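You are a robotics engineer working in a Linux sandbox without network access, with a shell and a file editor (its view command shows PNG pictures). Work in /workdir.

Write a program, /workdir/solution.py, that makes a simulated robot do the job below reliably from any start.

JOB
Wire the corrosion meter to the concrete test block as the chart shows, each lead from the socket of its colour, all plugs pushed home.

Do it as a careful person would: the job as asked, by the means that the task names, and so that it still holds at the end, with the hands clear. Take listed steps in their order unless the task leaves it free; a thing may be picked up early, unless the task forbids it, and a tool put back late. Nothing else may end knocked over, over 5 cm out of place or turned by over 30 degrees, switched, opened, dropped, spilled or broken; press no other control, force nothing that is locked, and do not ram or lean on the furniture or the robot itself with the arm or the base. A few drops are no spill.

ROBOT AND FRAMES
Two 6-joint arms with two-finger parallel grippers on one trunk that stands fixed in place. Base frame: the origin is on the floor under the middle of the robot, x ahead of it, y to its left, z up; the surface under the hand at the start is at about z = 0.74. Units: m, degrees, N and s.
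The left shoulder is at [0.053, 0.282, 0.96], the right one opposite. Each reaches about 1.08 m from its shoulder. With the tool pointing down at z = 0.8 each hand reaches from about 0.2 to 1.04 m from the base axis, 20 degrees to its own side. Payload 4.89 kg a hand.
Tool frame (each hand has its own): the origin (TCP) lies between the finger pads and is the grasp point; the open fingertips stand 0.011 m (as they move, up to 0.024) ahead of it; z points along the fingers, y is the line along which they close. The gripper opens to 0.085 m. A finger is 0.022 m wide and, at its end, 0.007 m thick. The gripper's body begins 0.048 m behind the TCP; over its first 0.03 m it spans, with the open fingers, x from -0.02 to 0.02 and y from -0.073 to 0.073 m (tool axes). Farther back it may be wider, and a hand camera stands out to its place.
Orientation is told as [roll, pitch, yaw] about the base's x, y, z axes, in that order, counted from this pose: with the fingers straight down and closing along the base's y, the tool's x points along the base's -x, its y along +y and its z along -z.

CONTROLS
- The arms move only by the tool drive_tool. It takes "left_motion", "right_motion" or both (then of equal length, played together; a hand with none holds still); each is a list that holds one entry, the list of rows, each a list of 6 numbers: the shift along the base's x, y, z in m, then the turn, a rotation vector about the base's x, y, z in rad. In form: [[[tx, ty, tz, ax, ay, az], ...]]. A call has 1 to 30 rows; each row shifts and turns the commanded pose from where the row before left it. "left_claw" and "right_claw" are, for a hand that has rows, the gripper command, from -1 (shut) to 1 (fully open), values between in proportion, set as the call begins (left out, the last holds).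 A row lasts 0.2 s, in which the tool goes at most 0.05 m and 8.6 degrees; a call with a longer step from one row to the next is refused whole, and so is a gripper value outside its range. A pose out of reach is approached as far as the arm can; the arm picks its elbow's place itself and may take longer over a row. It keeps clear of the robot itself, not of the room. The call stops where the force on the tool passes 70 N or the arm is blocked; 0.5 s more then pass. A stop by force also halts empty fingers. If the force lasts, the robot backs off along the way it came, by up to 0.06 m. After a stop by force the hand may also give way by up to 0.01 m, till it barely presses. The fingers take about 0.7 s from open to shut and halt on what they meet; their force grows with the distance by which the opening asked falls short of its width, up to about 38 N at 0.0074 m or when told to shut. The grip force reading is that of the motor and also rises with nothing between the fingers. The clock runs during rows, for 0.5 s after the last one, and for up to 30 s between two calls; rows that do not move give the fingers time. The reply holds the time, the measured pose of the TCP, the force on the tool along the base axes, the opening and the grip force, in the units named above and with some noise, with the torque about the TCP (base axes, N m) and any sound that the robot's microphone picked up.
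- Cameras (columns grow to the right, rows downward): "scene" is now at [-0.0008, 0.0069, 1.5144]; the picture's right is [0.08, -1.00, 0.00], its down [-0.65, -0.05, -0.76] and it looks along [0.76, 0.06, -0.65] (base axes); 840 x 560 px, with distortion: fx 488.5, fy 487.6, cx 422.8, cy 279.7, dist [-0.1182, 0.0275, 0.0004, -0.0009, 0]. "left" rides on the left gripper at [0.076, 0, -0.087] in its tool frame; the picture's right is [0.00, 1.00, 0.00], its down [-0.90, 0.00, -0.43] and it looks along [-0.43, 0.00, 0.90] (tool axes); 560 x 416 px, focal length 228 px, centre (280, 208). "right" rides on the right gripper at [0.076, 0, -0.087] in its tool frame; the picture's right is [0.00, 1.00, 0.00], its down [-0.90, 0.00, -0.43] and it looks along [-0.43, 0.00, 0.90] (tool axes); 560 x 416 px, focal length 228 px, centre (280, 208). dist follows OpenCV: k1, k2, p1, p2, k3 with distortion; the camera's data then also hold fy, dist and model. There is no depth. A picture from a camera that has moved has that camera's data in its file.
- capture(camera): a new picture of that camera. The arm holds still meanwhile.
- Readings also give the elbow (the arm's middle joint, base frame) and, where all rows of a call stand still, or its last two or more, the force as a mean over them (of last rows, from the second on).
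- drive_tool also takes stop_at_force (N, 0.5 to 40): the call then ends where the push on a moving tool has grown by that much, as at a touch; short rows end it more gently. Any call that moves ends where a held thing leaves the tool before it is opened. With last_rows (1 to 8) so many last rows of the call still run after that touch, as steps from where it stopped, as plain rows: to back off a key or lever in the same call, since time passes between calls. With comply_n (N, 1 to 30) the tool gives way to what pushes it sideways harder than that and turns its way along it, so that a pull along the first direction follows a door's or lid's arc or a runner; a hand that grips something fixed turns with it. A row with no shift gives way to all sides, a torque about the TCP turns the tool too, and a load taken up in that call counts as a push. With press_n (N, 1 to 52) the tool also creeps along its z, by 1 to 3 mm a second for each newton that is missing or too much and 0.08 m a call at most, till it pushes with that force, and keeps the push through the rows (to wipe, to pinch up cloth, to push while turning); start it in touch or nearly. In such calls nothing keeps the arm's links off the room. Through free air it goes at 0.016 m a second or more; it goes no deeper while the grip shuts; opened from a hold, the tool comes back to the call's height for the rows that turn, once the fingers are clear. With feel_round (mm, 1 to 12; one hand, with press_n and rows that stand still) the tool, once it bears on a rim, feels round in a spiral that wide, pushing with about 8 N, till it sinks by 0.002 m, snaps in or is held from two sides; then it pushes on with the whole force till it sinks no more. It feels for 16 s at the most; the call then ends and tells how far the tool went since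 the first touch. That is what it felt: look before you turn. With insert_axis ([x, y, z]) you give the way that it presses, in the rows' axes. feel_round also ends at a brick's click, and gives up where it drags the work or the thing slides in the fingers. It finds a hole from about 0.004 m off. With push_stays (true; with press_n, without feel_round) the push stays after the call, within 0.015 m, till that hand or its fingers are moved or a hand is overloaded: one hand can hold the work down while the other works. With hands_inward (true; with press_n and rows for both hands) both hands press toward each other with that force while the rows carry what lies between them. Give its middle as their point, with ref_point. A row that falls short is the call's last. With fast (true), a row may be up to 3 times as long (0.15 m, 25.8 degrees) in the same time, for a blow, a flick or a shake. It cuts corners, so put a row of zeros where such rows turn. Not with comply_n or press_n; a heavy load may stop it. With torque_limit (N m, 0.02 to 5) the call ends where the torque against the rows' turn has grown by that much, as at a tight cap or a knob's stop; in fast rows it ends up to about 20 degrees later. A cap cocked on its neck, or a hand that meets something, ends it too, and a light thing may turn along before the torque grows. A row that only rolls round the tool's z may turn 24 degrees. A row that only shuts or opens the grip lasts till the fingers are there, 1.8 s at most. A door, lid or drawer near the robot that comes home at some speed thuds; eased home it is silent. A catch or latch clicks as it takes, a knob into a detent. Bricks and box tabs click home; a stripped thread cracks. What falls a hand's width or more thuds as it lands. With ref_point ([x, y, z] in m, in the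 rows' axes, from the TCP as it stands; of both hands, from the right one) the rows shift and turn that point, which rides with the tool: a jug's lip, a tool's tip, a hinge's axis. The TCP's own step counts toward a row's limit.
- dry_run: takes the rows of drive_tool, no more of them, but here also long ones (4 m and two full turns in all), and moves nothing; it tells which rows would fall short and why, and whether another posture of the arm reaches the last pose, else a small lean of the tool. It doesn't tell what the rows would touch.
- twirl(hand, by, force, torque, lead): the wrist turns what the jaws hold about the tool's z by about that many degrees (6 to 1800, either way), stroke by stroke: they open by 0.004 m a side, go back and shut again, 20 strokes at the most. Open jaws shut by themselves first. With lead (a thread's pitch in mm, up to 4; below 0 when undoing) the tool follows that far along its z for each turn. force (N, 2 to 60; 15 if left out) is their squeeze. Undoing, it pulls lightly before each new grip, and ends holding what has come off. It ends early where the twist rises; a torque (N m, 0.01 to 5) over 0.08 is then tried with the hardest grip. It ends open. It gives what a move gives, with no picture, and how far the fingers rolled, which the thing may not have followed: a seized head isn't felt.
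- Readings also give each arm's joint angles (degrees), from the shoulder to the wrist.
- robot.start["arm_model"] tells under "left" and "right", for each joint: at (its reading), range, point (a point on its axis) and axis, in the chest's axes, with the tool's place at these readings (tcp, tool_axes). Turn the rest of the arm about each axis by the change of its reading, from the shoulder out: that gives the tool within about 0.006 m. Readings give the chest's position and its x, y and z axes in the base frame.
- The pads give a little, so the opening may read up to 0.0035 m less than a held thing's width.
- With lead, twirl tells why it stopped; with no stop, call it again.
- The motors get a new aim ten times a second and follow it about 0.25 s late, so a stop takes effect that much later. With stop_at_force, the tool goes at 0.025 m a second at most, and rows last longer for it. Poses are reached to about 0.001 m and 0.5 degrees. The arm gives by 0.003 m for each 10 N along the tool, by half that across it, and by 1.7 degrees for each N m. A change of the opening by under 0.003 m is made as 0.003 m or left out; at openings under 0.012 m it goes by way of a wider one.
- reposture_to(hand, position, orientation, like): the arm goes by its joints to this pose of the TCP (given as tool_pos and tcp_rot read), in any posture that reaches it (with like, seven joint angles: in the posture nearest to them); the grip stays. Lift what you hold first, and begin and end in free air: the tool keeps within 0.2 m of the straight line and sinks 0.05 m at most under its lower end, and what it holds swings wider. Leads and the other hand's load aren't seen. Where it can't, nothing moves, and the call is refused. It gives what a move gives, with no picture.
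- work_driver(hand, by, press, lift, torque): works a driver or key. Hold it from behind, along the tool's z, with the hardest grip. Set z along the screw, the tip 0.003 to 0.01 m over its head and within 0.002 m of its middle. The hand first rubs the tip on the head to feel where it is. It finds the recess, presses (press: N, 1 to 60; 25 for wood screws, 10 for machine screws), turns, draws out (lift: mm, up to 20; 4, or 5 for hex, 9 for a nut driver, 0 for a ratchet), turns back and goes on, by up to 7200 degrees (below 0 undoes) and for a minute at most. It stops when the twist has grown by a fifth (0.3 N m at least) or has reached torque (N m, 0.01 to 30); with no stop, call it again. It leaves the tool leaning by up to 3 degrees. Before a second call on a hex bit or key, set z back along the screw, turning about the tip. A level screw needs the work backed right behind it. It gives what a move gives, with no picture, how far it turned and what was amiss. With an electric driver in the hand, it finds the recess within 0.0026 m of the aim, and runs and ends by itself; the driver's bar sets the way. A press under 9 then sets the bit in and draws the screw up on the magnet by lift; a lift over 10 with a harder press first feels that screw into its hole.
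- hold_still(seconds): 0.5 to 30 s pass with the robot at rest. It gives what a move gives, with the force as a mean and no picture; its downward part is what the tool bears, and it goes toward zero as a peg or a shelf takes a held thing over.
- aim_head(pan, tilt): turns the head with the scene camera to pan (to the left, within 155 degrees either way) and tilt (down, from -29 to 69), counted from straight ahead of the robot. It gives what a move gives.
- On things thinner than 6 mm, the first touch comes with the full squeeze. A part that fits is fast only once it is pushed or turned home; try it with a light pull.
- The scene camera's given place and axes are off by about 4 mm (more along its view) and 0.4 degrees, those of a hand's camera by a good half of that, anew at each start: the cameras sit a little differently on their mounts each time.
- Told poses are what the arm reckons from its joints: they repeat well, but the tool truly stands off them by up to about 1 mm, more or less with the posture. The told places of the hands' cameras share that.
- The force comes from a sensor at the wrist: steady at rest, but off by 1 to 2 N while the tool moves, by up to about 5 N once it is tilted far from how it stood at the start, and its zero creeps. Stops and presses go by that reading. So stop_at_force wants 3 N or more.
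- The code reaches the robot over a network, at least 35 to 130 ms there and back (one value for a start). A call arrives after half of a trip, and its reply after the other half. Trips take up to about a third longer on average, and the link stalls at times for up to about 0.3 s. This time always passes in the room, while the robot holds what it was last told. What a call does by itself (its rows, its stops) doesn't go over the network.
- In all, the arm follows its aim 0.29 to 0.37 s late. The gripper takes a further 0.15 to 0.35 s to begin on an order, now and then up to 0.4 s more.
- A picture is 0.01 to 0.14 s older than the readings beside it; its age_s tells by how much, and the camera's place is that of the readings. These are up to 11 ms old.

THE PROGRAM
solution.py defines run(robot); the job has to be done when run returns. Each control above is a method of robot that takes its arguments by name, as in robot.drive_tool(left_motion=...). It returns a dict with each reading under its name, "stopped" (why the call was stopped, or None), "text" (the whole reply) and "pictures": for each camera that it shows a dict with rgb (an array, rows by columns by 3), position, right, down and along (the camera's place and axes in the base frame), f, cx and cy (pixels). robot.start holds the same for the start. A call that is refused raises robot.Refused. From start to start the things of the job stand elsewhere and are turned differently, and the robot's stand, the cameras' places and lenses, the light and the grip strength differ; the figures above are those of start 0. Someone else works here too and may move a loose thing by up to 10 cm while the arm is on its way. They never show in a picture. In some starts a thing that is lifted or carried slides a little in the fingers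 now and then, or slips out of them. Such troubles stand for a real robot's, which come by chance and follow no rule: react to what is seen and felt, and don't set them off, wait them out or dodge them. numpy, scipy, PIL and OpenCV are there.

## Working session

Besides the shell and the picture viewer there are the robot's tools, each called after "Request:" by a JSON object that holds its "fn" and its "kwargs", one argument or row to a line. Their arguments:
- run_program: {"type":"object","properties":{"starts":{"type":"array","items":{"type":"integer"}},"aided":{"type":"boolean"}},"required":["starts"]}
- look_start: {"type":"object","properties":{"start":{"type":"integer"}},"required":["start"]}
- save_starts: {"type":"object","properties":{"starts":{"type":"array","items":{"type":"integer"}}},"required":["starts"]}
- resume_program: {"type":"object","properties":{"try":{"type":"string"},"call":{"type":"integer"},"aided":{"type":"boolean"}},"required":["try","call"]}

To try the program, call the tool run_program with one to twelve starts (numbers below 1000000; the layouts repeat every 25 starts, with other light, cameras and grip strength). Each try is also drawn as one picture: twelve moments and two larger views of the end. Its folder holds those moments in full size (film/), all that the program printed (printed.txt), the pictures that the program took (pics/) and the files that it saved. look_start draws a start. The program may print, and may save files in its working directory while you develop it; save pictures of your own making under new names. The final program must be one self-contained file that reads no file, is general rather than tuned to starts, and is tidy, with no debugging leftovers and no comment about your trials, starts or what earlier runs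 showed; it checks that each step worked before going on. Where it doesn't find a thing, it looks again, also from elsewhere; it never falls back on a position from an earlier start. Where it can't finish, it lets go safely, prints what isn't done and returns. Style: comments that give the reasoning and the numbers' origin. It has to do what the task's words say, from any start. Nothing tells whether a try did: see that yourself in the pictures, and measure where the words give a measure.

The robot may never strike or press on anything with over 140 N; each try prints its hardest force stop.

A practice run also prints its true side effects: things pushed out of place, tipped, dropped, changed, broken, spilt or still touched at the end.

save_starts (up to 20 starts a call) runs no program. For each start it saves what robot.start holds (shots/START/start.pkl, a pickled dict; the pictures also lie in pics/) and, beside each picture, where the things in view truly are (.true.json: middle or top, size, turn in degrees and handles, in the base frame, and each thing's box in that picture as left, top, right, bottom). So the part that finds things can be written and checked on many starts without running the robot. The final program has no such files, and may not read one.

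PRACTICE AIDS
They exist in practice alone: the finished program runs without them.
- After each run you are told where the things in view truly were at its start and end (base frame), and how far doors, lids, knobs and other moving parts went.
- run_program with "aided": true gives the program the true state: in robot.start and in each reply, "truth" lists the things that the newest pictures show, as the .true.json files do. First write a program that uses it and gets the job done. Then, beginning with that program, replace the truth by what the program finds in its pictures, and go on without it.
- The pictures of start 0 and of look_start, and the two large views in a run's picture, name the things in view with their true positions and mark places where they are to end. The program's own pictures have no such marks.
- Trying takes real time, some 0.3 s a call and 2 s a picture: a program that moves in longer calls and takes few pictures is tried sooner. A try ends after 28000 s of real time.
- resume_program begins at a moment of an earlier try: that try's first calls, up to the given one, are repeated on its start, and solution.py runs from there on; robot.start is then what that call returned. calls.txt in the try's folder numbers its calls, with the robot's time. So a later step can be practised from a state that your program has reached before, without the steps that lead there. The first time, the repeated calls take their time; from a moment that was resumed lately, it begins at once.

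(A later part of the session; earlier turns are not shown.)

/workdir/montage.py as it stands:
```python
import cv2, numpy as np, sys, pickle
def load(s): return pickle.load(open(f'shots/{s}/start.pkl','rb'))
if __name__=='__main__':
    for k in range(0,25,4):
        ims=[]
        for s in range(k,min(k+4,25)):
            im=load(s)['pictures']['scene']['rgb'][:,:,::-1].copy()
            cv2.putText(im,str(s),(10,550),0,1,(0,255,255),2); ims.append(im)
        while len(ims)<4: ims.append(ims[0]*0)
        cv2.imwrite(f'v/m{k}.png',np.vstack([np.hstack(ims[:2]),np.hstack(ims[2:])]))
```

View /workdir/v/m0.png

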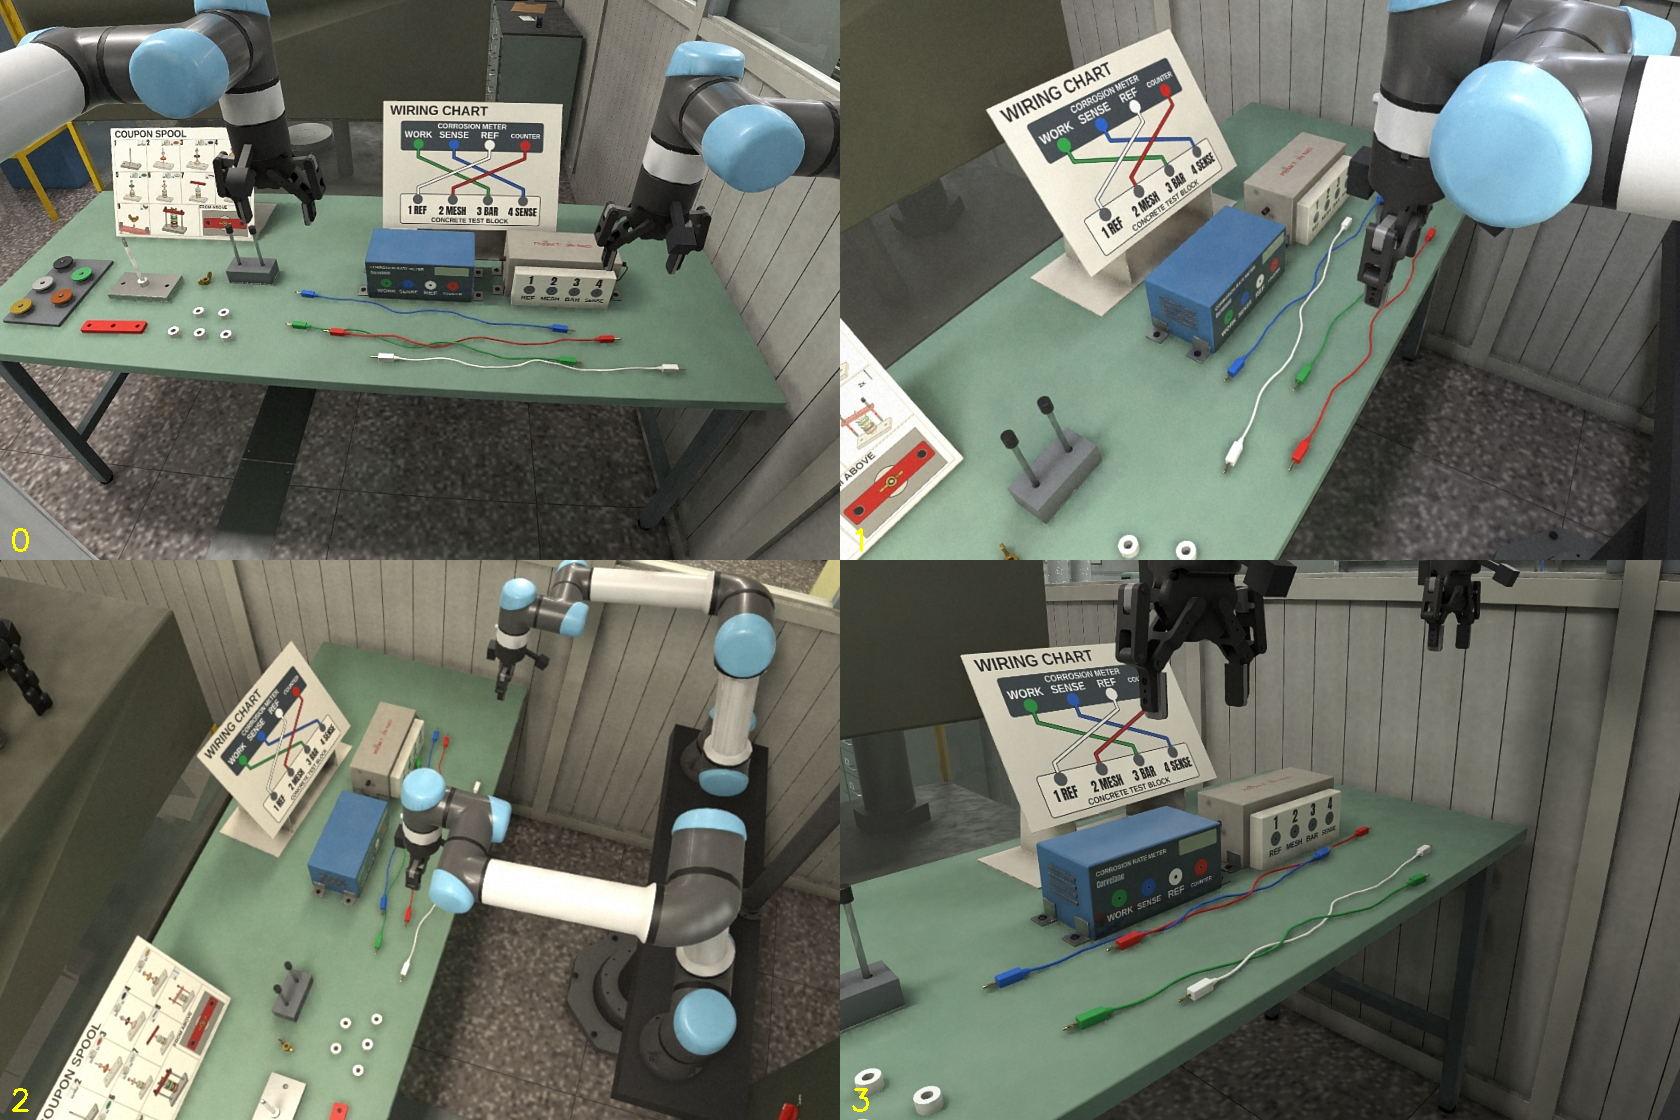

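View /workdir/v/m4.png

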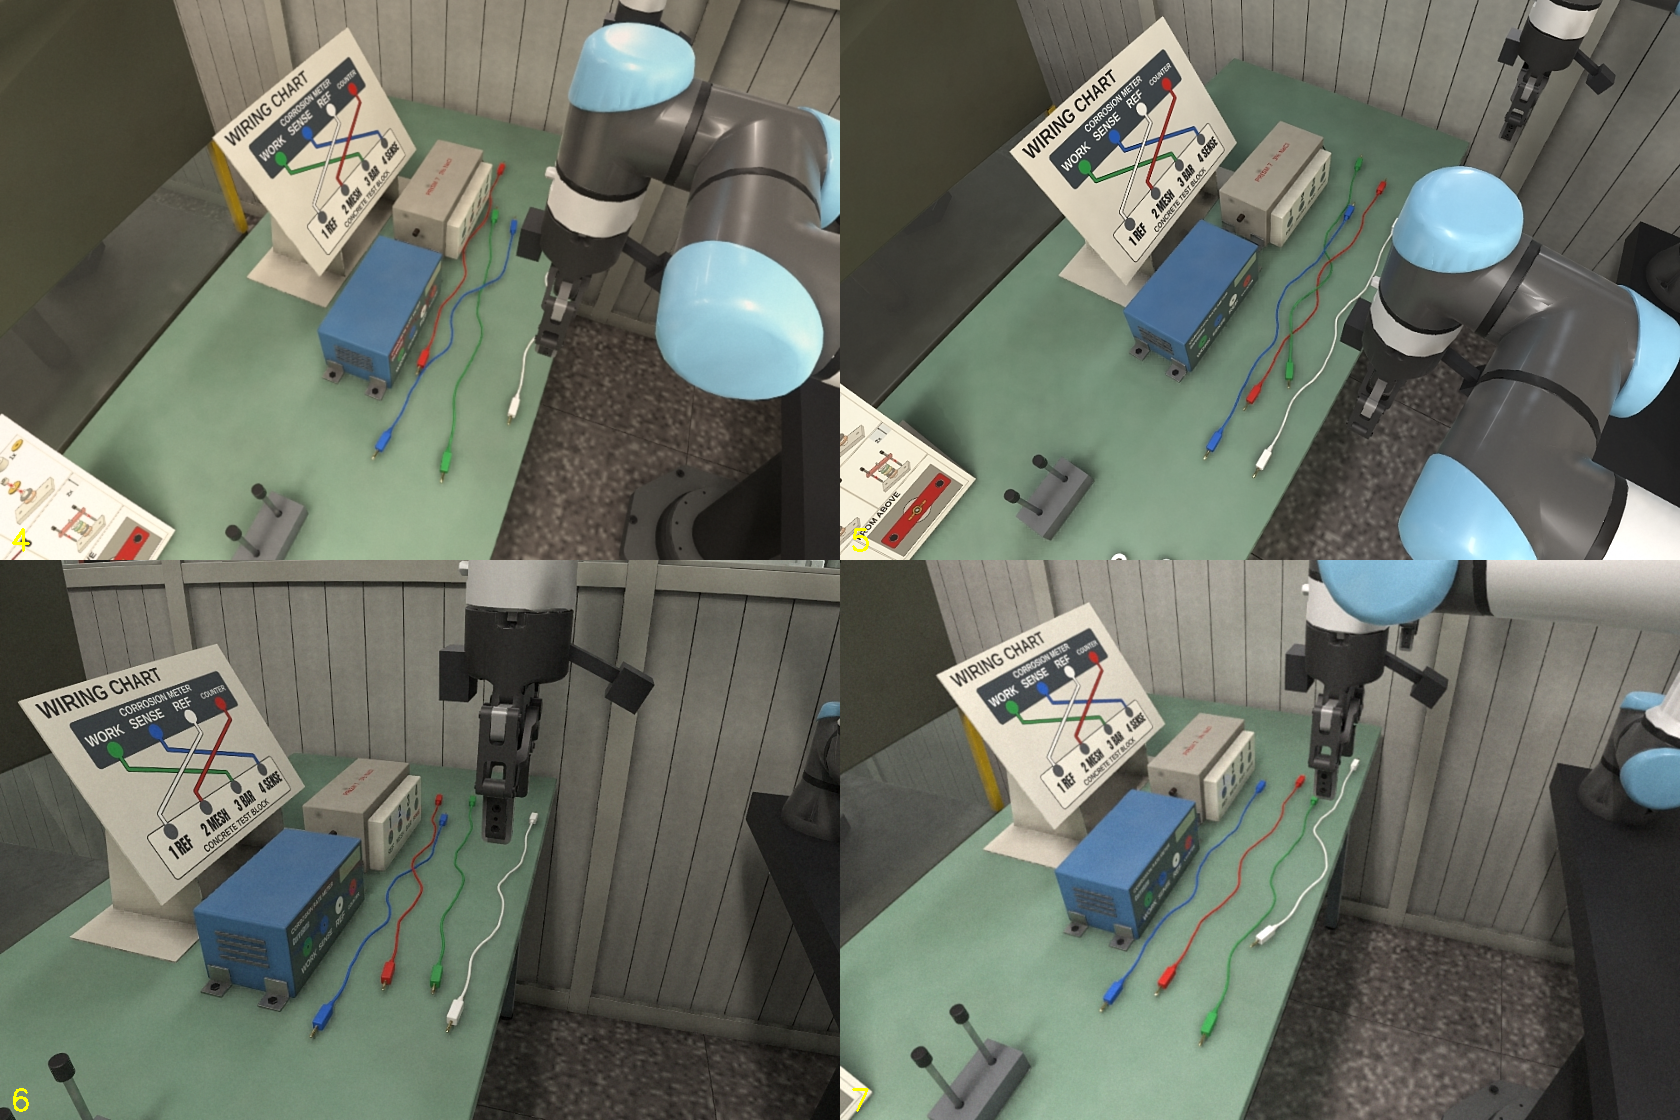

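View /workdir/v/m8.png

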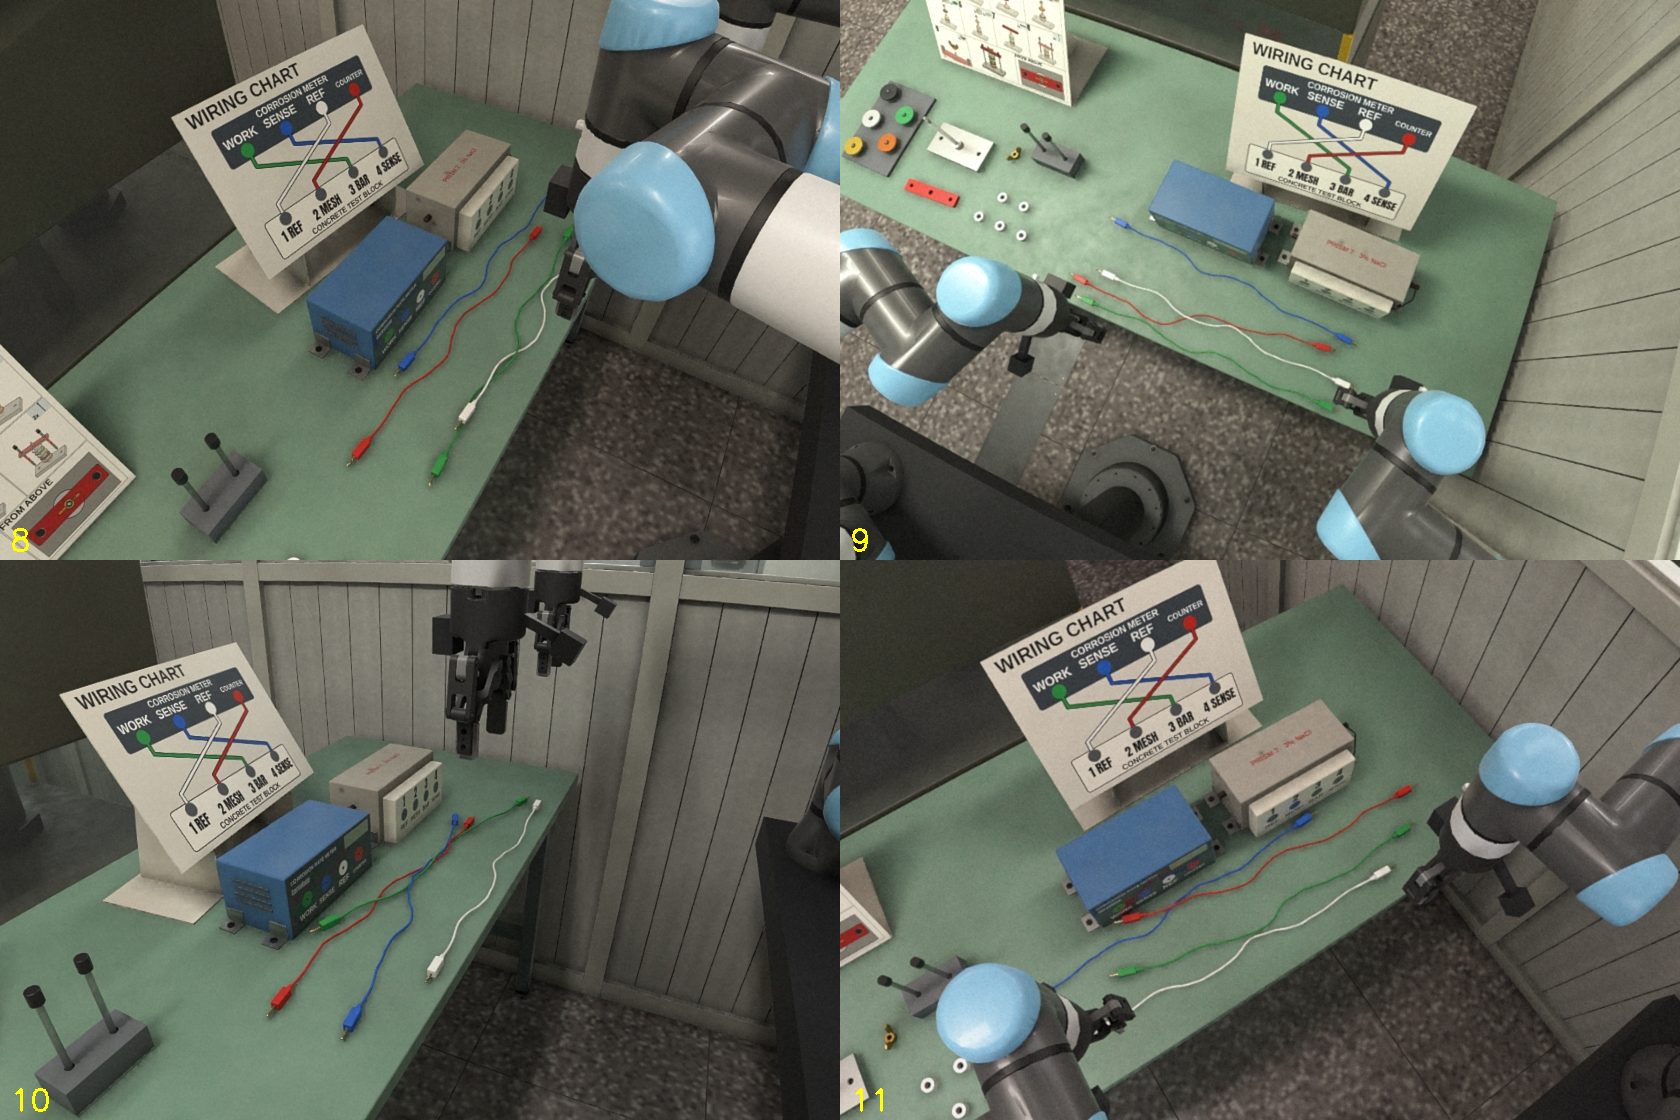

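View /workdir/v/m12.png

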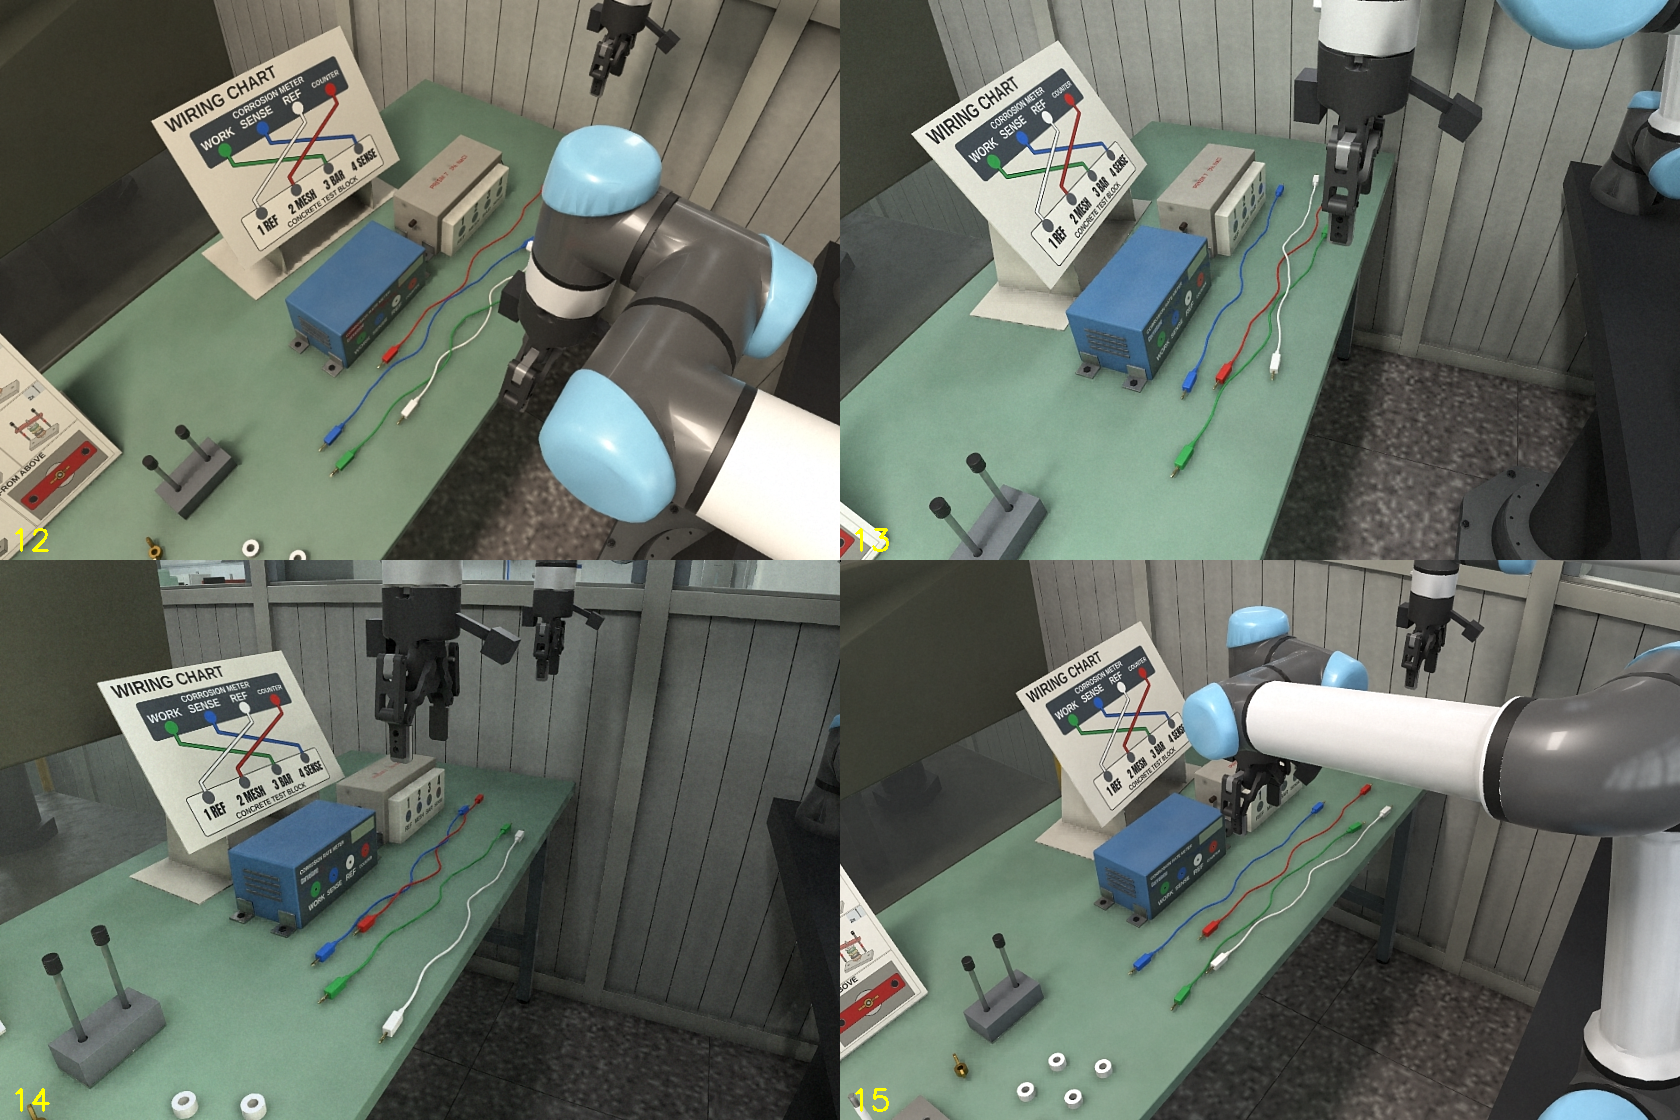

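View /workdir/v/m16.png

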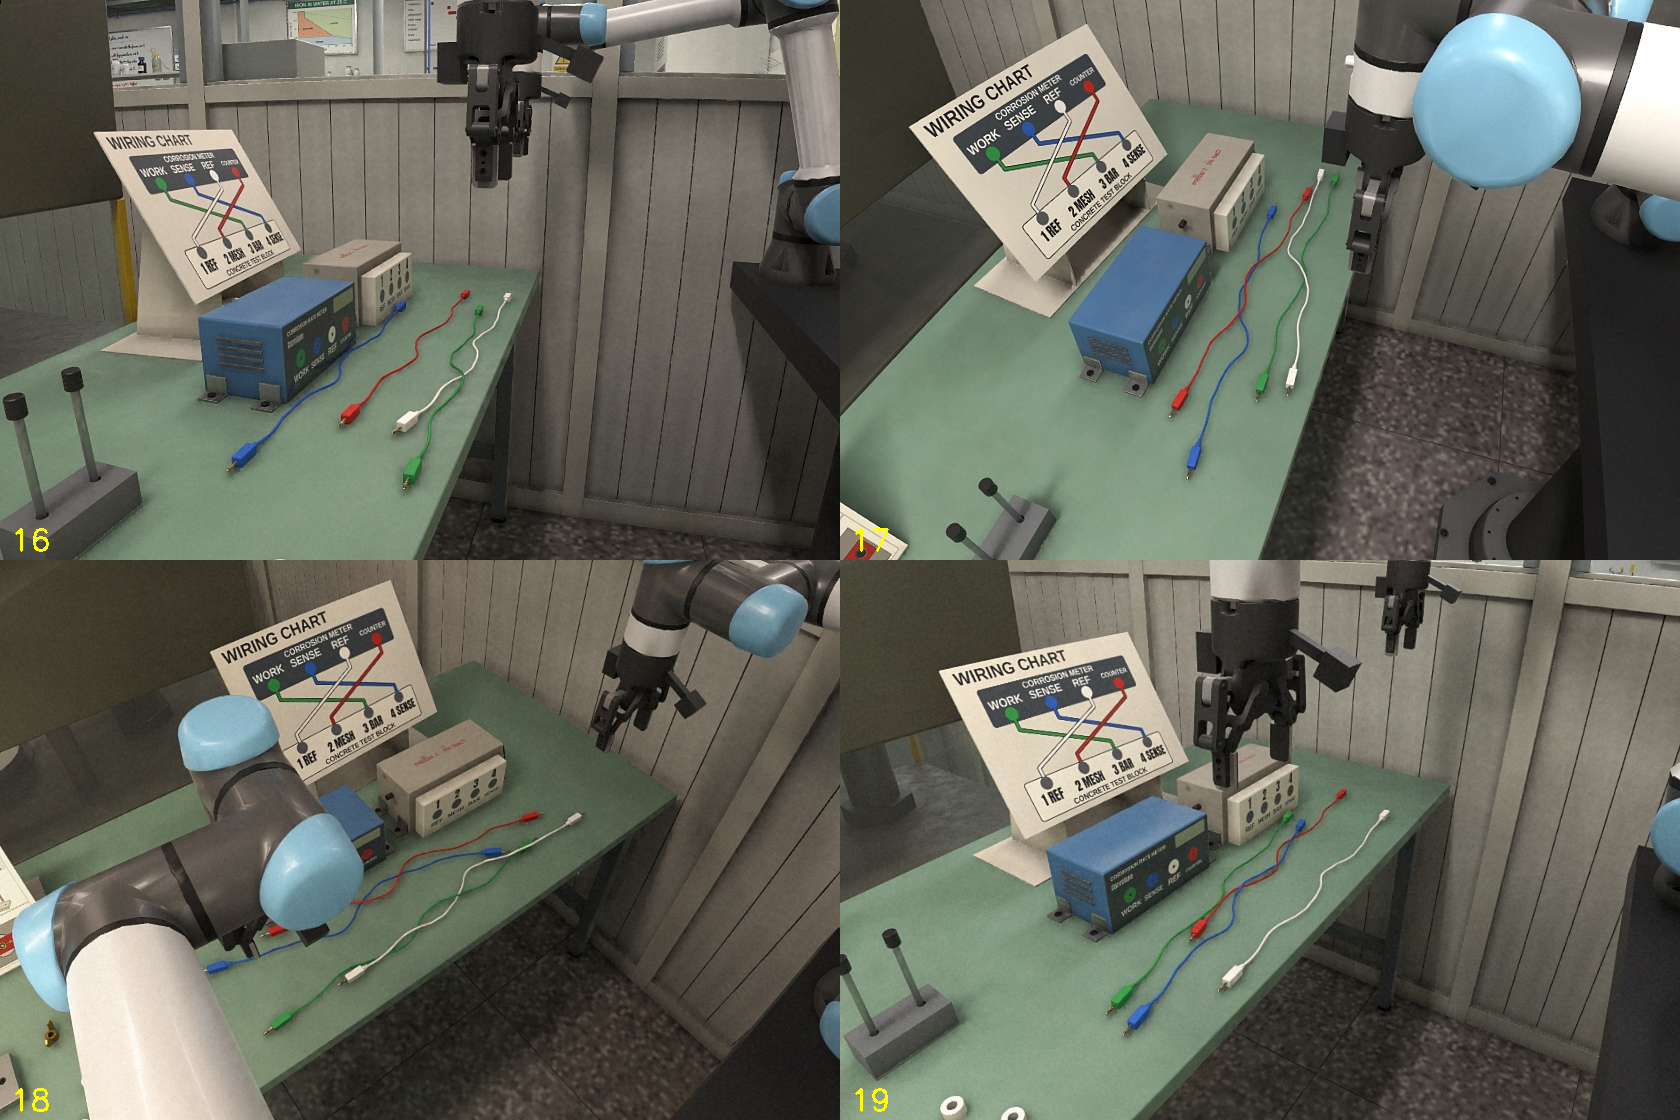

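View /workdir/v/m20.png

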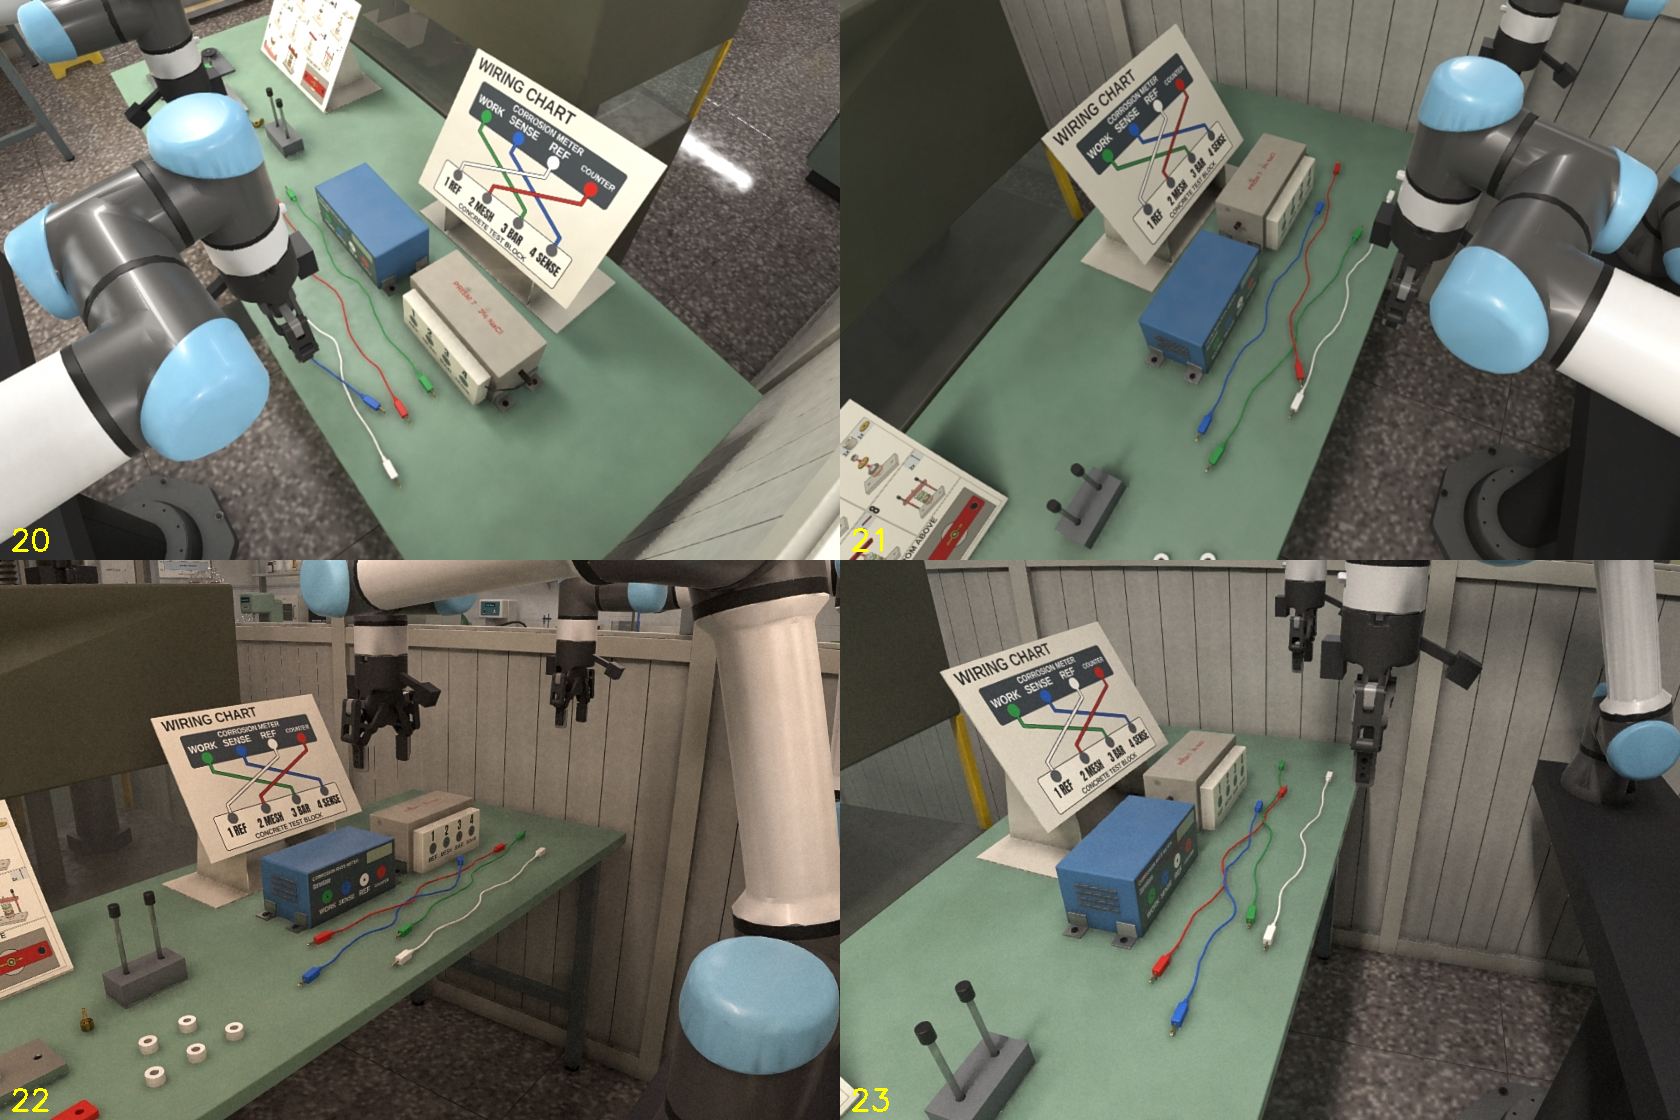

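```bash
cd /workdir; cat > info.py <<'E'
import json, numpy as np
from montage import load
for s in range(25):
    d=load(s)
    th={}
    for c in ('scene','left','right'):
        for t in json.load(open(f'shots/{s}/pics/000_{c}.true.json'))['things']:
            th[(t['name'],tuple(t['centre']))]=t
    p=d['pictures']
    print(s,'cam',p['scene']['position'],p['scene']['f'],p['scene']['rgb'].shape,p['scene'].get('model'),'hand',p['left']['f'],p['left']['rgb'].shape,p['left'].get('dist'),p['right']['f'],'L',d['left_tool_pos'],d['left_tcp_rot'],'R',d['right_tool_pos'],d['right_tcp_rot'],'chest',d['chest position'],d.get('head pan, tilt'))
    print('    ',set(k[0] for k in th),[k[1] for k in th if k[0]=='banana plug'])
E
python3 info.py
```

```text
0 cam [-8.0000e-04  6.9000e-03  1.5144e+00] 488.5 (560, 840, 3) radial hand 228.3 (416, 560, 3) None 228.3 L [0.5634, 0.2619, 1.1351] [0.0, 0.0, -0.1] R [0.558, -0.2586, 1.0816] [0.0, 0.1, 0.1] chest [0.0001, 0.0001, 0.96] [4.6, 40.7]
     {'banana plug', 'meter lead'} [(0.717, 0.343, 0.746), (0.657, -0.235, 0.746), (0.818, 0.351, 0.746), (0.747, -0.231, 0.746), (0.64, 0.142, 0.746), (0.648, -0.444, 0.746), (0.702, 0.256, 0.746), (0.723, -0.327, 0.746)]
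1 cam [0.4497 0.6781 1.4419] 562.1 (560, 840, 3) radial hand 228.3 (416, 560, 3) None 228.3 L [0.5544, 0.2419, 1.0651] [0.0, 0.0, 0.1] R [0.6295, -0.3116, 1.0545] [0.0, 0.0, 0.1] chest [-0.0, 0.0001, 0.96] None
     {'banana plug', 'spool spacer', 'meter lead'} [(0.675, 0.178, 0.746), (0.679, -0.408, 0.746), (0.774, 0.217, 0.746), (0.753, -0.368, 0.746), (0.693, 0.349, 0.746), (0.781, -0.232, 0.746), (0.616, 0.3, 0.746), (0.615, -0.286, 0.746)]
2 cam [0.4872 0.9512 2.2895] 676.7 (560, 840, 3) radial hand 228.3 (416, 560, 3) None 228.3 L [0.6903, 0.2898, 1.0609] [0.0, 0.0, 0.0] R [0.6526, -0.2824, 1.0609] [-0.1, 0.0, 0.1] chest [-0.0004, -0.0001, 0.96] None
     {'banana plug', 'spool spacer', 'guard rod', 'meter lead'} [(0.78, 0.359, 0.746), (0.861, -0.215, 0.746), (0.803, 0.256, 0.749), (0.842, -0.325, 0.746), (0.696, 0.407, 0.746), (0.675, -0.179, 0.746), (0.734, 0.268, 0.746), (0.806, -0.313, 0.746)]
3 cam [0.1383 0.6246 1.1704] 660.8 (560, 840, 3) radial hand 228.3 (416, 560, 3) None 228.3 L [0.559, 0.2442, 1.0902] [0.0, 0.0, 0.0] R [0.6212, -0.3308, 1.1138] [0.1, 0.0, 0.0] chest [-0.0001, -0.0002, 0.9598] None
     {'banana plug', 'spool spacer', 'meter lead'} [(0.673, 0.314, 0.746), (0.603, -0.265, 0.746), (0.812, 0.337, 0.746), (0.784, -0.246, 0.749), (0.628, 0.195, 0.746), (0.662, -0.388, 0.746), (0.781, 0.182, 0.747), (0.802, -0.398, 0.746)]
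4 cam [0.5928 0.5989 1.5647] 533.2 (560, 840, 3) radial hand 228.3 (416, 560, 3) None 228.3 L [0.5951, 0.2323, 1.1113] [0.0, 0.1, 0.1] R [0.6046, -0.3654, 1.071] [0.0, 0.0, 0.0] chest [-0.0, -0.0, 0.9601] None
     {'banana plug', 'meter lead'} [(0.685, 0.296, 0.746), (0.786, -0.282, 0.746), (0.792, 0.302, 0.746), (0.738, -0.266, 0.746), (0.614, 0.164, 0.746), (0.628, -0.422, 0.746), (0.791, 0.134, 0.746), (0.823, -0.451, 0.746)]
5 cam [0.5092 0.4876 1.6285] 537.3 (560, 840, 3) radial hand 228.3 (416, 560, 3) None 228.3 L [0.5127, 0.2265, 1.0875] [-0.1, 0.1, 0.0] R [0.5032, -0.2473, 1.1354] [0.0, -0.1, 0.0] chest [0.0001, 0.0, 0.96] None
     {'banana plug', 'meter lead'} [(0.667, 0.118, 0.746), (0.784, -0.439, 0.746), (0.715, 0.294, 0.746), (0.738, -0.288, 0.746), (0.629, 0.278, 0.746), (0.634, -0.308, 0.746), (0.701, 0.189, 0.746), (0.706, -0.395, 0.746)]
6 cam [0.5132 0.6895 1.249 ] 588.1 (560, 840, 3) radial hand 228.3 (416, 560, 3) None 228.3 L [0.5683, 0.2584, 1.0585] [0.0, 0.0, 0.0] R [0.6565, -0.2941, 1.1059] [0.1, -0.1, 0.1] chest [-0.0001, -0.0, 0.96] None
     {'banana plug', 'spool spacer', 'guard rod', 'meter lead'} [(0.662, 0.123, 0.746), (0.739, -0.458, 0.746), (0.771, 0.233, 0.746), (0.774, -0.348, 0.746), (0.624, 0.18, 0.746), (0.601, -0.406, 0.746), (0.724, 0.134, 0.746), (0.81, -0.444, 0.746)]
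7 cam [0.4575 0.6429 1.3873] 549.3 (560, 840, 3) radial hand 228.3 (416, 560, 3) None 228.3 L [0.5439, 0.1363, 1.0937] [0.0, 0.0, 0.1] R [0.517, -0.3271, 1.1007] [0.0, -0.1, 0.0] chest [0.0001, -0.0, 0.9599] None
     {'banana plug', 'meter lead'} [(0.657, 0.265, 0.746), (0.657, -0.316, 0.746), (0.805, 0.263, 0.746), (0.78, -0.322, 0.746), (0.638, 0.088, 0.746), (0.604, -0.482, 0.746), (0.745, 0.213, 0.746), (0.705, -0.371, 0.746)]
8 cam [0.4864 0.5608 1.5327] 563.2 (560, 840, 3) radial hand 228.3 (416, 560, 3) None 228.3 L [0.5451, 0.1307, 1.0999] [0.0, 0.0, 0.0] R [0.5001, -0.2549, 1.076] [0.0, 0.1, -0.2] chest [-0.0002, 0.0001, 0.9601] None
     {'banana plug', 'meter lead'} [(0.644, 0.25, 0.746), (0.667, -0.33, 0.746), (0.784, 0.119, 0.746), (0.75, -0.466, 0.746), (0.651, 0.154, 0.75), (0.634, -0.424, 0.746), (0.758, 0.288, 0.746), (0.725, -0.297, 0.746)]
9 cam [ 0.5952 -0.25    1.8056] 479.3 (560, 840, 3) radial hand 228.3 (416, 560, 3) None 228.3 L [0.557, 0.0667, 1.0322] [0.0, 0.0, 0.1] R [0.6176, -0.4356, 1.0611] [0.0, 0.0, 0.0] chest [-0.0001, 0.0001, 0.96] None
     {'banana plug', 'spool spacer', 'meter lead'} [(0.597, 0.177, 0.746), (0.598, -0.409, 0.746), (0.792, 0.189, 0.746), (0.748, -0.395, 0.746), (0.669, 0.158, 0.746), (0.656, -0.426, 0.746), (0.634, 0.215, 0.746), (0.713, -0.357, 0.746)]
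10 cam [0.3703 0.6111 1.2696] 559.7 (560, 840, 3) radial hand 228.3 (416, 560, 3) None 228.3 L [0.5568, 0.0628, 1.0824] [0.0, 0.0, 0.0] R [0.5854, -0.353, 1.0843] [-0.1, -0.1, 0.1] chest [-0.0001, 0.0001, 0.9601] None
     {'banana plug', 'meter lead'} [(0.794, 0.052, 0.746), (0.655, -0.518, 0.746), (0.656, 0.206, 0.746), (0.756, -0.367, 0.746), (0.604, 0.073, 0.746), (0.619, -0.513, 0.746), (0.758, 0.216, 0.746), (0.723, -0.367, 0.747)]
11 cam [0.4171 0.1297 1.8047] 612.4 (560, 840, 3) radial hand 228.3 (416, 560, 3) None 228.3 L [0.5873, 0.27, 1.052] [0.0, 0.0, -0.1] R [0.5153, -0.2206, 1.0774] [0.0, 0.0, 0.0] chest [-0.0001, -0.0001, 0.9601] None
     {'banana plug', 'spool spacer', 'guard rod', 'meter lead'} [(0.727, 0.208, 0.746), (0.679, -0.372, 0.746), (0.77, 0.362, 0.746), (0.801, -0.223, 0.746), (0.668, 0.301, 0.746), (0.632, -0.284, 0.746), (0.809, 0.156, 0.747), (0.745, -0.426, 0.746)]
12 cam [0.4262 0.573  1.596 ] 549.0 (560, 840, 3) radial hand 228.3 (416, 560, 3) None 228.3 L [0.4984, 0.2565, 1.0706] [0.0, 0.1, 0.1] R [0.6722, -0.3291, 1.087] [0.0, 0.0, 0.0] chest [0.0001, 0.0002, 0.9601] None
     {'banana plug', 'meter lead'} [(0.713, 0.39, 0.746), (0.673, -0.187, 0.749), (0.757, 0.37, 0.746), (0.704, -0.21, 0.746), (0.684, 0.258, 0.747), (0.684, -0.32, 0.746), (0.776, 0.193, 0.746), (0.762, -0.393, 0.746)]
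13 cam [0.4725 0.7787 1.4039] 562.9 (560, 840, 3) radial hand 228.3 (416, 560, 3) None 228.3 L [0.5412, 0.3302, 1.1246] [0.0, 0.0, 0.0] R [0.6349, -0.2202, 1.0928] [0.2, 0.1, 0.3] chest [0.0, -0.0001, 0.96] None
     {'banana plug', 'meter lead'} [(0.716, 0.419, 0.746), (0.66, -0.164, 0.746), (0.763, 0.296, 0.746), (0.8, -0.289, 0.746), (0.651, 0.22, 0.746), (0.735, -0.359, 0.746), (0.72, 0.264, 0.746), (0.69, -0.319, 0.746)]
14 cam [0.4079 0.8001 1.2226] 550.3 (560, 840, 3) radial hand 228.3 (416, 560, 3) None 228.3 L [0.6477, 0.2959, 1.0723] [0.0, 0.0, 0.0] R [0.6523, -0.2821, 1.0683] [0.0, 0.0, 0.0] chest [-0.0004, 0.0002, 0.9598] None
     {'banana plug', 'spool spacer', 'guard rod', 'meter lead'} [(0.746, 0.353, 0.746), (0.7, -0.231, 0.746), (0.801, 0.295, 0.746), (0.816, -0.284, 0.749), (0.649, 0.377, 0.746), (0.664, -0.209, 0.746), (0.785, 0.208, 0.746), (0.811, -0.37, 0.746)]
15 cam [0.1602 0.8458 1.611 ] 676.7 (560, 840, 3) radial hand 228.3 (416, 560, 3) None 228.3 L [0.6123, 0.1667, 1.041] [0.0, 0.0, 0.0] R [0.544, -0.2711, 1.122] [0.0, 0.0, 0.0] chest [-0.0, 0.0, 0.9601] None
     {'banana plug', 'spool spacer', 'meter lead'} [(0.66, 0.319, 0.746), (0.636, -0.264, 0.746), (0.763, 0.3, 0.746), (0.743, -0.286, 0.746), (0.655, 0.225, 0.746), (0.608, -0.356, 0.746), (0.714, 0.169, 0.746), (0.686, -0.416, 0.746)]
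16 cam [0.5057 0.9262 1.0919] 585.0 (560, 840, 3) radial hand 228.3 (416, 560, 3) None 228.3 L [0.5975, 0.3593, 1.0527] [0.0, 0.0, 0.1] R [0.6528, -0.2817, 1.0525] [0.0, 0.0, 0.0] chest [-0.0003, 0.0001, 0.96] None
     {'banana plug', 'spool spacer', 'guard rod', 'meter lead'} [(0.663, 0.416, 0.746), (0.705, -0.165, 0.746), (0.848, 0.443, 0.746), (0.86, -0.143, 0.746), (0.702, 0.315, 0.746), (0.665, -0.27, 0.746), (0.776, 0.317, 0.746), (0.756, -0.269, 0.746)]
17 cam [0.4984 0.6146 1.4829] 550.0 (560, 840, 3) radial hand 228.3 (416, 560, 3) None 228.3 L [0.5328, 0.1723, 1.1132] [0.0, 0.1, 0.0] R [0.6152, -0.3078, 1.1171] [0.0, -0.1, 0.0] chest [0.0002, -0.0001, 0.9599] None
     {'banana plug', 'meter lead'} [(0.657, 0.152, 0.746), (0.678, -0.434, 0.746), (0.708, 0.304, 0.746), (0.778, -0.272, 0.746), (0.616, 0.127, 0.746), (0.715, -0.441, 0.746), (0.768, 0.222, 0.746), (0.724, -0.361, 0.746)]
18 cam [0.2178 0.3467 1.6071] 568.9 (560, 840, 3) radial hand 228.3 (416, 560, 3) None 228.3 L [0.5921, 0.2537, 1.0516] [0.0, 0.0, 0.0] R [0.5644, -0.3019, 1.0879] [0.0, 0.0, 0.1] chest [-0.0, 0.0, 0.96] None
     {'banana plug', 'spool spacer', 'meter lead'} [(0.646, 0.301, 0.746), (0.675, -0.277, 0.746), (0.8, 0.342, 0.746), (0.702, -0.213, 0.746), (0.646, 0.161, 0.747), (0.666, -0.412, 0.746), (0.803, 0.221, 0.746), (0.726, -0.342, 0.746)]
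19 cam [0.2601 0.5464 1.2839] 573.6 (560, 840, 3) radial hand 228.3 (416, 560, 3) None 228.3 L [0.547, 0.124, 1.0822] [0.0, 0.0, 0.0] R [0.6408, -0.4922, 1.0969] [0.0, 0.1, 0.0] chest [-0.0, 0.0002, 0.9601] None
     {'banana plug', 'spool spacer', 'meter lead'} [(0.708, 0.197, 0.746), (0.805, -0.381, 0.746), (0.666, 0.21, 0.746), (0.764, -0.361, 0.747), (0.614, 0.084, 0.746), (0.639, -0.502, 0.746), (0.717, 0.028, 0.746), (0.764, -0.549, 0.746)]
20 cam [ 0.5536 -0.5678  1.6188] 509.1 (560, 840, 3) radial hand 228.3 (416, 560, 3) None 228.3 L [0.6503, 0.1814, 1.0657] [0.0, 0.0, 0.0] R [0.5965, -0.224, 1.093] [0.0, 0.0, 0.0] chest [0.0001, -0.0002, 0.9598] None
     {'banana plug', 'spool spacer', 'guard rod', 'meter lead'} [(0.799, 0.321, 0.746), (0.775, -0.265, 0.746), (0.641, 0.345, 0.746), (0.676, -0.237, 0.747), (0.683, 0.227, 0.746), (0.635, -0.355, 0.746), (0.759, 0.307, 0.746), (0.711, -0.277, 0.746)]
21 cam [0.5424 0.55   1.6289] 521.3 (560, 840, 3) radial hand 228.3 (416, 560, 3) None 228.3 L [0.5398, 0.1507, 1.1082] [0.0, 0.0, 0.0] R [0.492, -0.2676, 1.1106] [0.1, -0.1, 0.0] chest [0.0001, 0.0, 0.96] None
     {'banana plug', 'meter lead'} [(0.735, 0.339, 0.746), (0.672, -0.243, 0.746), (0.778, 0.299, 0.746), (0.78, -0.287, 0.746), (0.646, 0.193, 0.746), (0.637, -0.393, 0.746), (0.663, 0.133, 0.747), (0.788, -0.433, 0.746)]
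22 cam [0.0051 0.9341 1.2972] 676.7 (560, 840, 3) radial hand 228.3 (416, 560, 3) None 228.3 L [0.6385, 0.2067, 1.0791] [0.0, -0.1, 0.0] R [0.5673, -0.2716, 1.0826] [0.0, 0.0, 0.0] chest [-0.0001, -0.0, 0.96] None
     {'banana plug', 'spool spacer', 'guard rod', 'meter lead'} [(0.677, 0.115, 0.746), (0.772, -0.463, 0.746), (0.696, 0.325, 0.746), (0.796, -0.231, 0.747), (0.619, 0.192, 0.746), (0.677, -0.391, 0.746), (0.773, 0.225, 0.746), (0.768, -0.357, 0.746)]
23 cam [0.4878 0.7602 1.305 ] 558.9 (560, 840, 3) radial hand 228.3 (416, 560, 3) None 228.3 L [0.5164, 0.2177, 1.074] [0.0, 0.1, 0.0] R [0.6937, -0.3088, 1.0407] [0.0, -0.1, 0.0] chest [-0.0, 0.0, 0.9599] None
     {'banana plug', 'meter lead'} [(0.677, 0.115, 0.746), (0.766, -0.462, 0.746), (0.709, 0.333, 0.746), (0.762, -0.242, 0.746), (0.637, 0.155, 0.746), (0.643, -0.431, 0.746), (0.768, 0.259, 0.746), (0.73, -0.323, 0.746)]
24 cam [0.1167 1.2523 1.7588] 676.7 (560, 840, 3) radial hand 228.3 (416, 560, 3) None 228.3 L [0.6537, 0.2469, 1.0416] [0.0, -0.2, 0.0] R [0.5145, -0.222, 1.0961] [0.0, 0.1, 0.0] chest [-0.0, -0.0, 0.9599] None
     {'banana plug', 'spool spacer', 'guard rod', 'meter lead'} [(0.68, 0.168, 0.746), (0.67, -0.418, 0.746), (0.768, 0.303, 0.746), (0.689, -0.274, 0.746), (0.612, 0.262, 0.746), (0.607, -0.324, 0.746), (0.721, 0.134, 0.747), (0.772, -0.435, 0.746)]
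```

```bash
cd /workdir; cat > base.py <<'E'
import numpy as np, cv2, pickle
from scipy.spatial.transform import Rotation as Rot
R0=np.diag([-1.,1.,-1.])
def rot(yaw=0,tilt=0,roll=0):
    # tilt>0: fingers lean toward the heading
    return (Rot.from_euler('z',yaw,degrees=True)*Rot.from_euler('y',-tilt,degrees=True)*Rot.from_euler('x',roll,degrees=True)).as_matrix()@R0
class Bot:
    def __init__(s,robot):
        s.r=robot; s.last=robot.start; s.n=0; s.log=[]
    def pose(s,h):
        return np.array(s.last[h+'_tool_pos'],float), Rot.from_euler('xyz',s.last[h+'_tcp_rot'],degrees=True).as_matrix()@R0
    def call(s,name,**k):
        s.last=getattr(s.r,name)(**k)
        if s.last['stopped']: print('STOP',name,s.last['stopped'])
        return s.last
    def move(s,h,p,R=None,step=0.04,claw=None,settle=0,**k):
        p0,Ra=s.pose(h)
        if R is None: R=Ra
        d=np.array(p)-p0; rv=Rot.from_matrix(R@Ra.T).as_rotvec()
        n=int(max(1,np.ceil(np.linalg.norm(d)/step),np.ceil(np.degrees(np.linalg.norm(rv))/8)))
        rows=[list(map(float,np.r_[d/n,rv/n]))]*n+[[0.]*6]*settle
        while rows:
            a={h+'_motion':[rows[:30]]}; rows=rows[30:]
            if claw is not None: a[h+'_claw']=claw
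            s.call('drive_tool',**a,**k)
            if s.last['stopped']: break
        return s.last
    def shot(s,c,tag=''):
        r=s.call('capture',camera=c)
        pic=dict(r['pictures'][c]); pic['read']={k:v for k,v in r.items() if k not in('pictures',)}
        pickle.dump(pic,open(f'shot{s.n:03d}_{c}_{tag}.pkl','wb')); s.n+=1
        return pic
    def show(s,h,tag=''):
        l=s.last
        print(tag,'t',l['t'],l[h+'_tool_pos'],l[h+'_tcp_rot'],'F',l[h+'_wrist_force'],'T',l[h+'_torque'],'w',l[h+'_width'],l[h+'_gripper_force'],'J',l[h+'_joint angles'])
E
cat base.py > solution.py; cat >> solution.py <<'E'
def run(robot):
    b=Bot(robot)
    for h,y in (('left',0.02),('right',-0.24)):
        home,_=b.pose(h)
        for p,t in (((0.72,y,0.98),0),((0.80,y,0.92),20),((0.78,y,0.84),30),((0.80,y,0.81),30),((0.80,y+0.05,0.81),30),((0.80,y-0.05,0.81),10)):
            r=b.move(h,p,rot(0,t),settle=1); b.show(h,str(p)); print(list(r['pictures']))
            b.shot(h)
        print(r['text'])
        if h=='left':
            b.move(h,(0.75,0.1,1.0),rot(0,0))
            b.move(h,(0.85,-0.05,1.02),rot(0,40),settle=1); b.shot(h); b.show(h)
            b.move(h,(0.72,0.3,0.9),rot(90,0),settle=1); b.shot(h); b.show(h)
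            b.move(h,(0.717,0.343,0.80),rot(90,0),settle=1); b.shot(h); b.show(h)
            b.move(h,(0.717,0.343,0.80),rot(90,0),settle=4,claw=-0.3); b.shot(h); b.show(h)
            b.move(h,(0.717,0.343,0.80),rot(90,0),settle=4,claw=-1); b.shot(h); b.show(h)
        b.move(h,home,rot())
E
```

```text
(no output)
```

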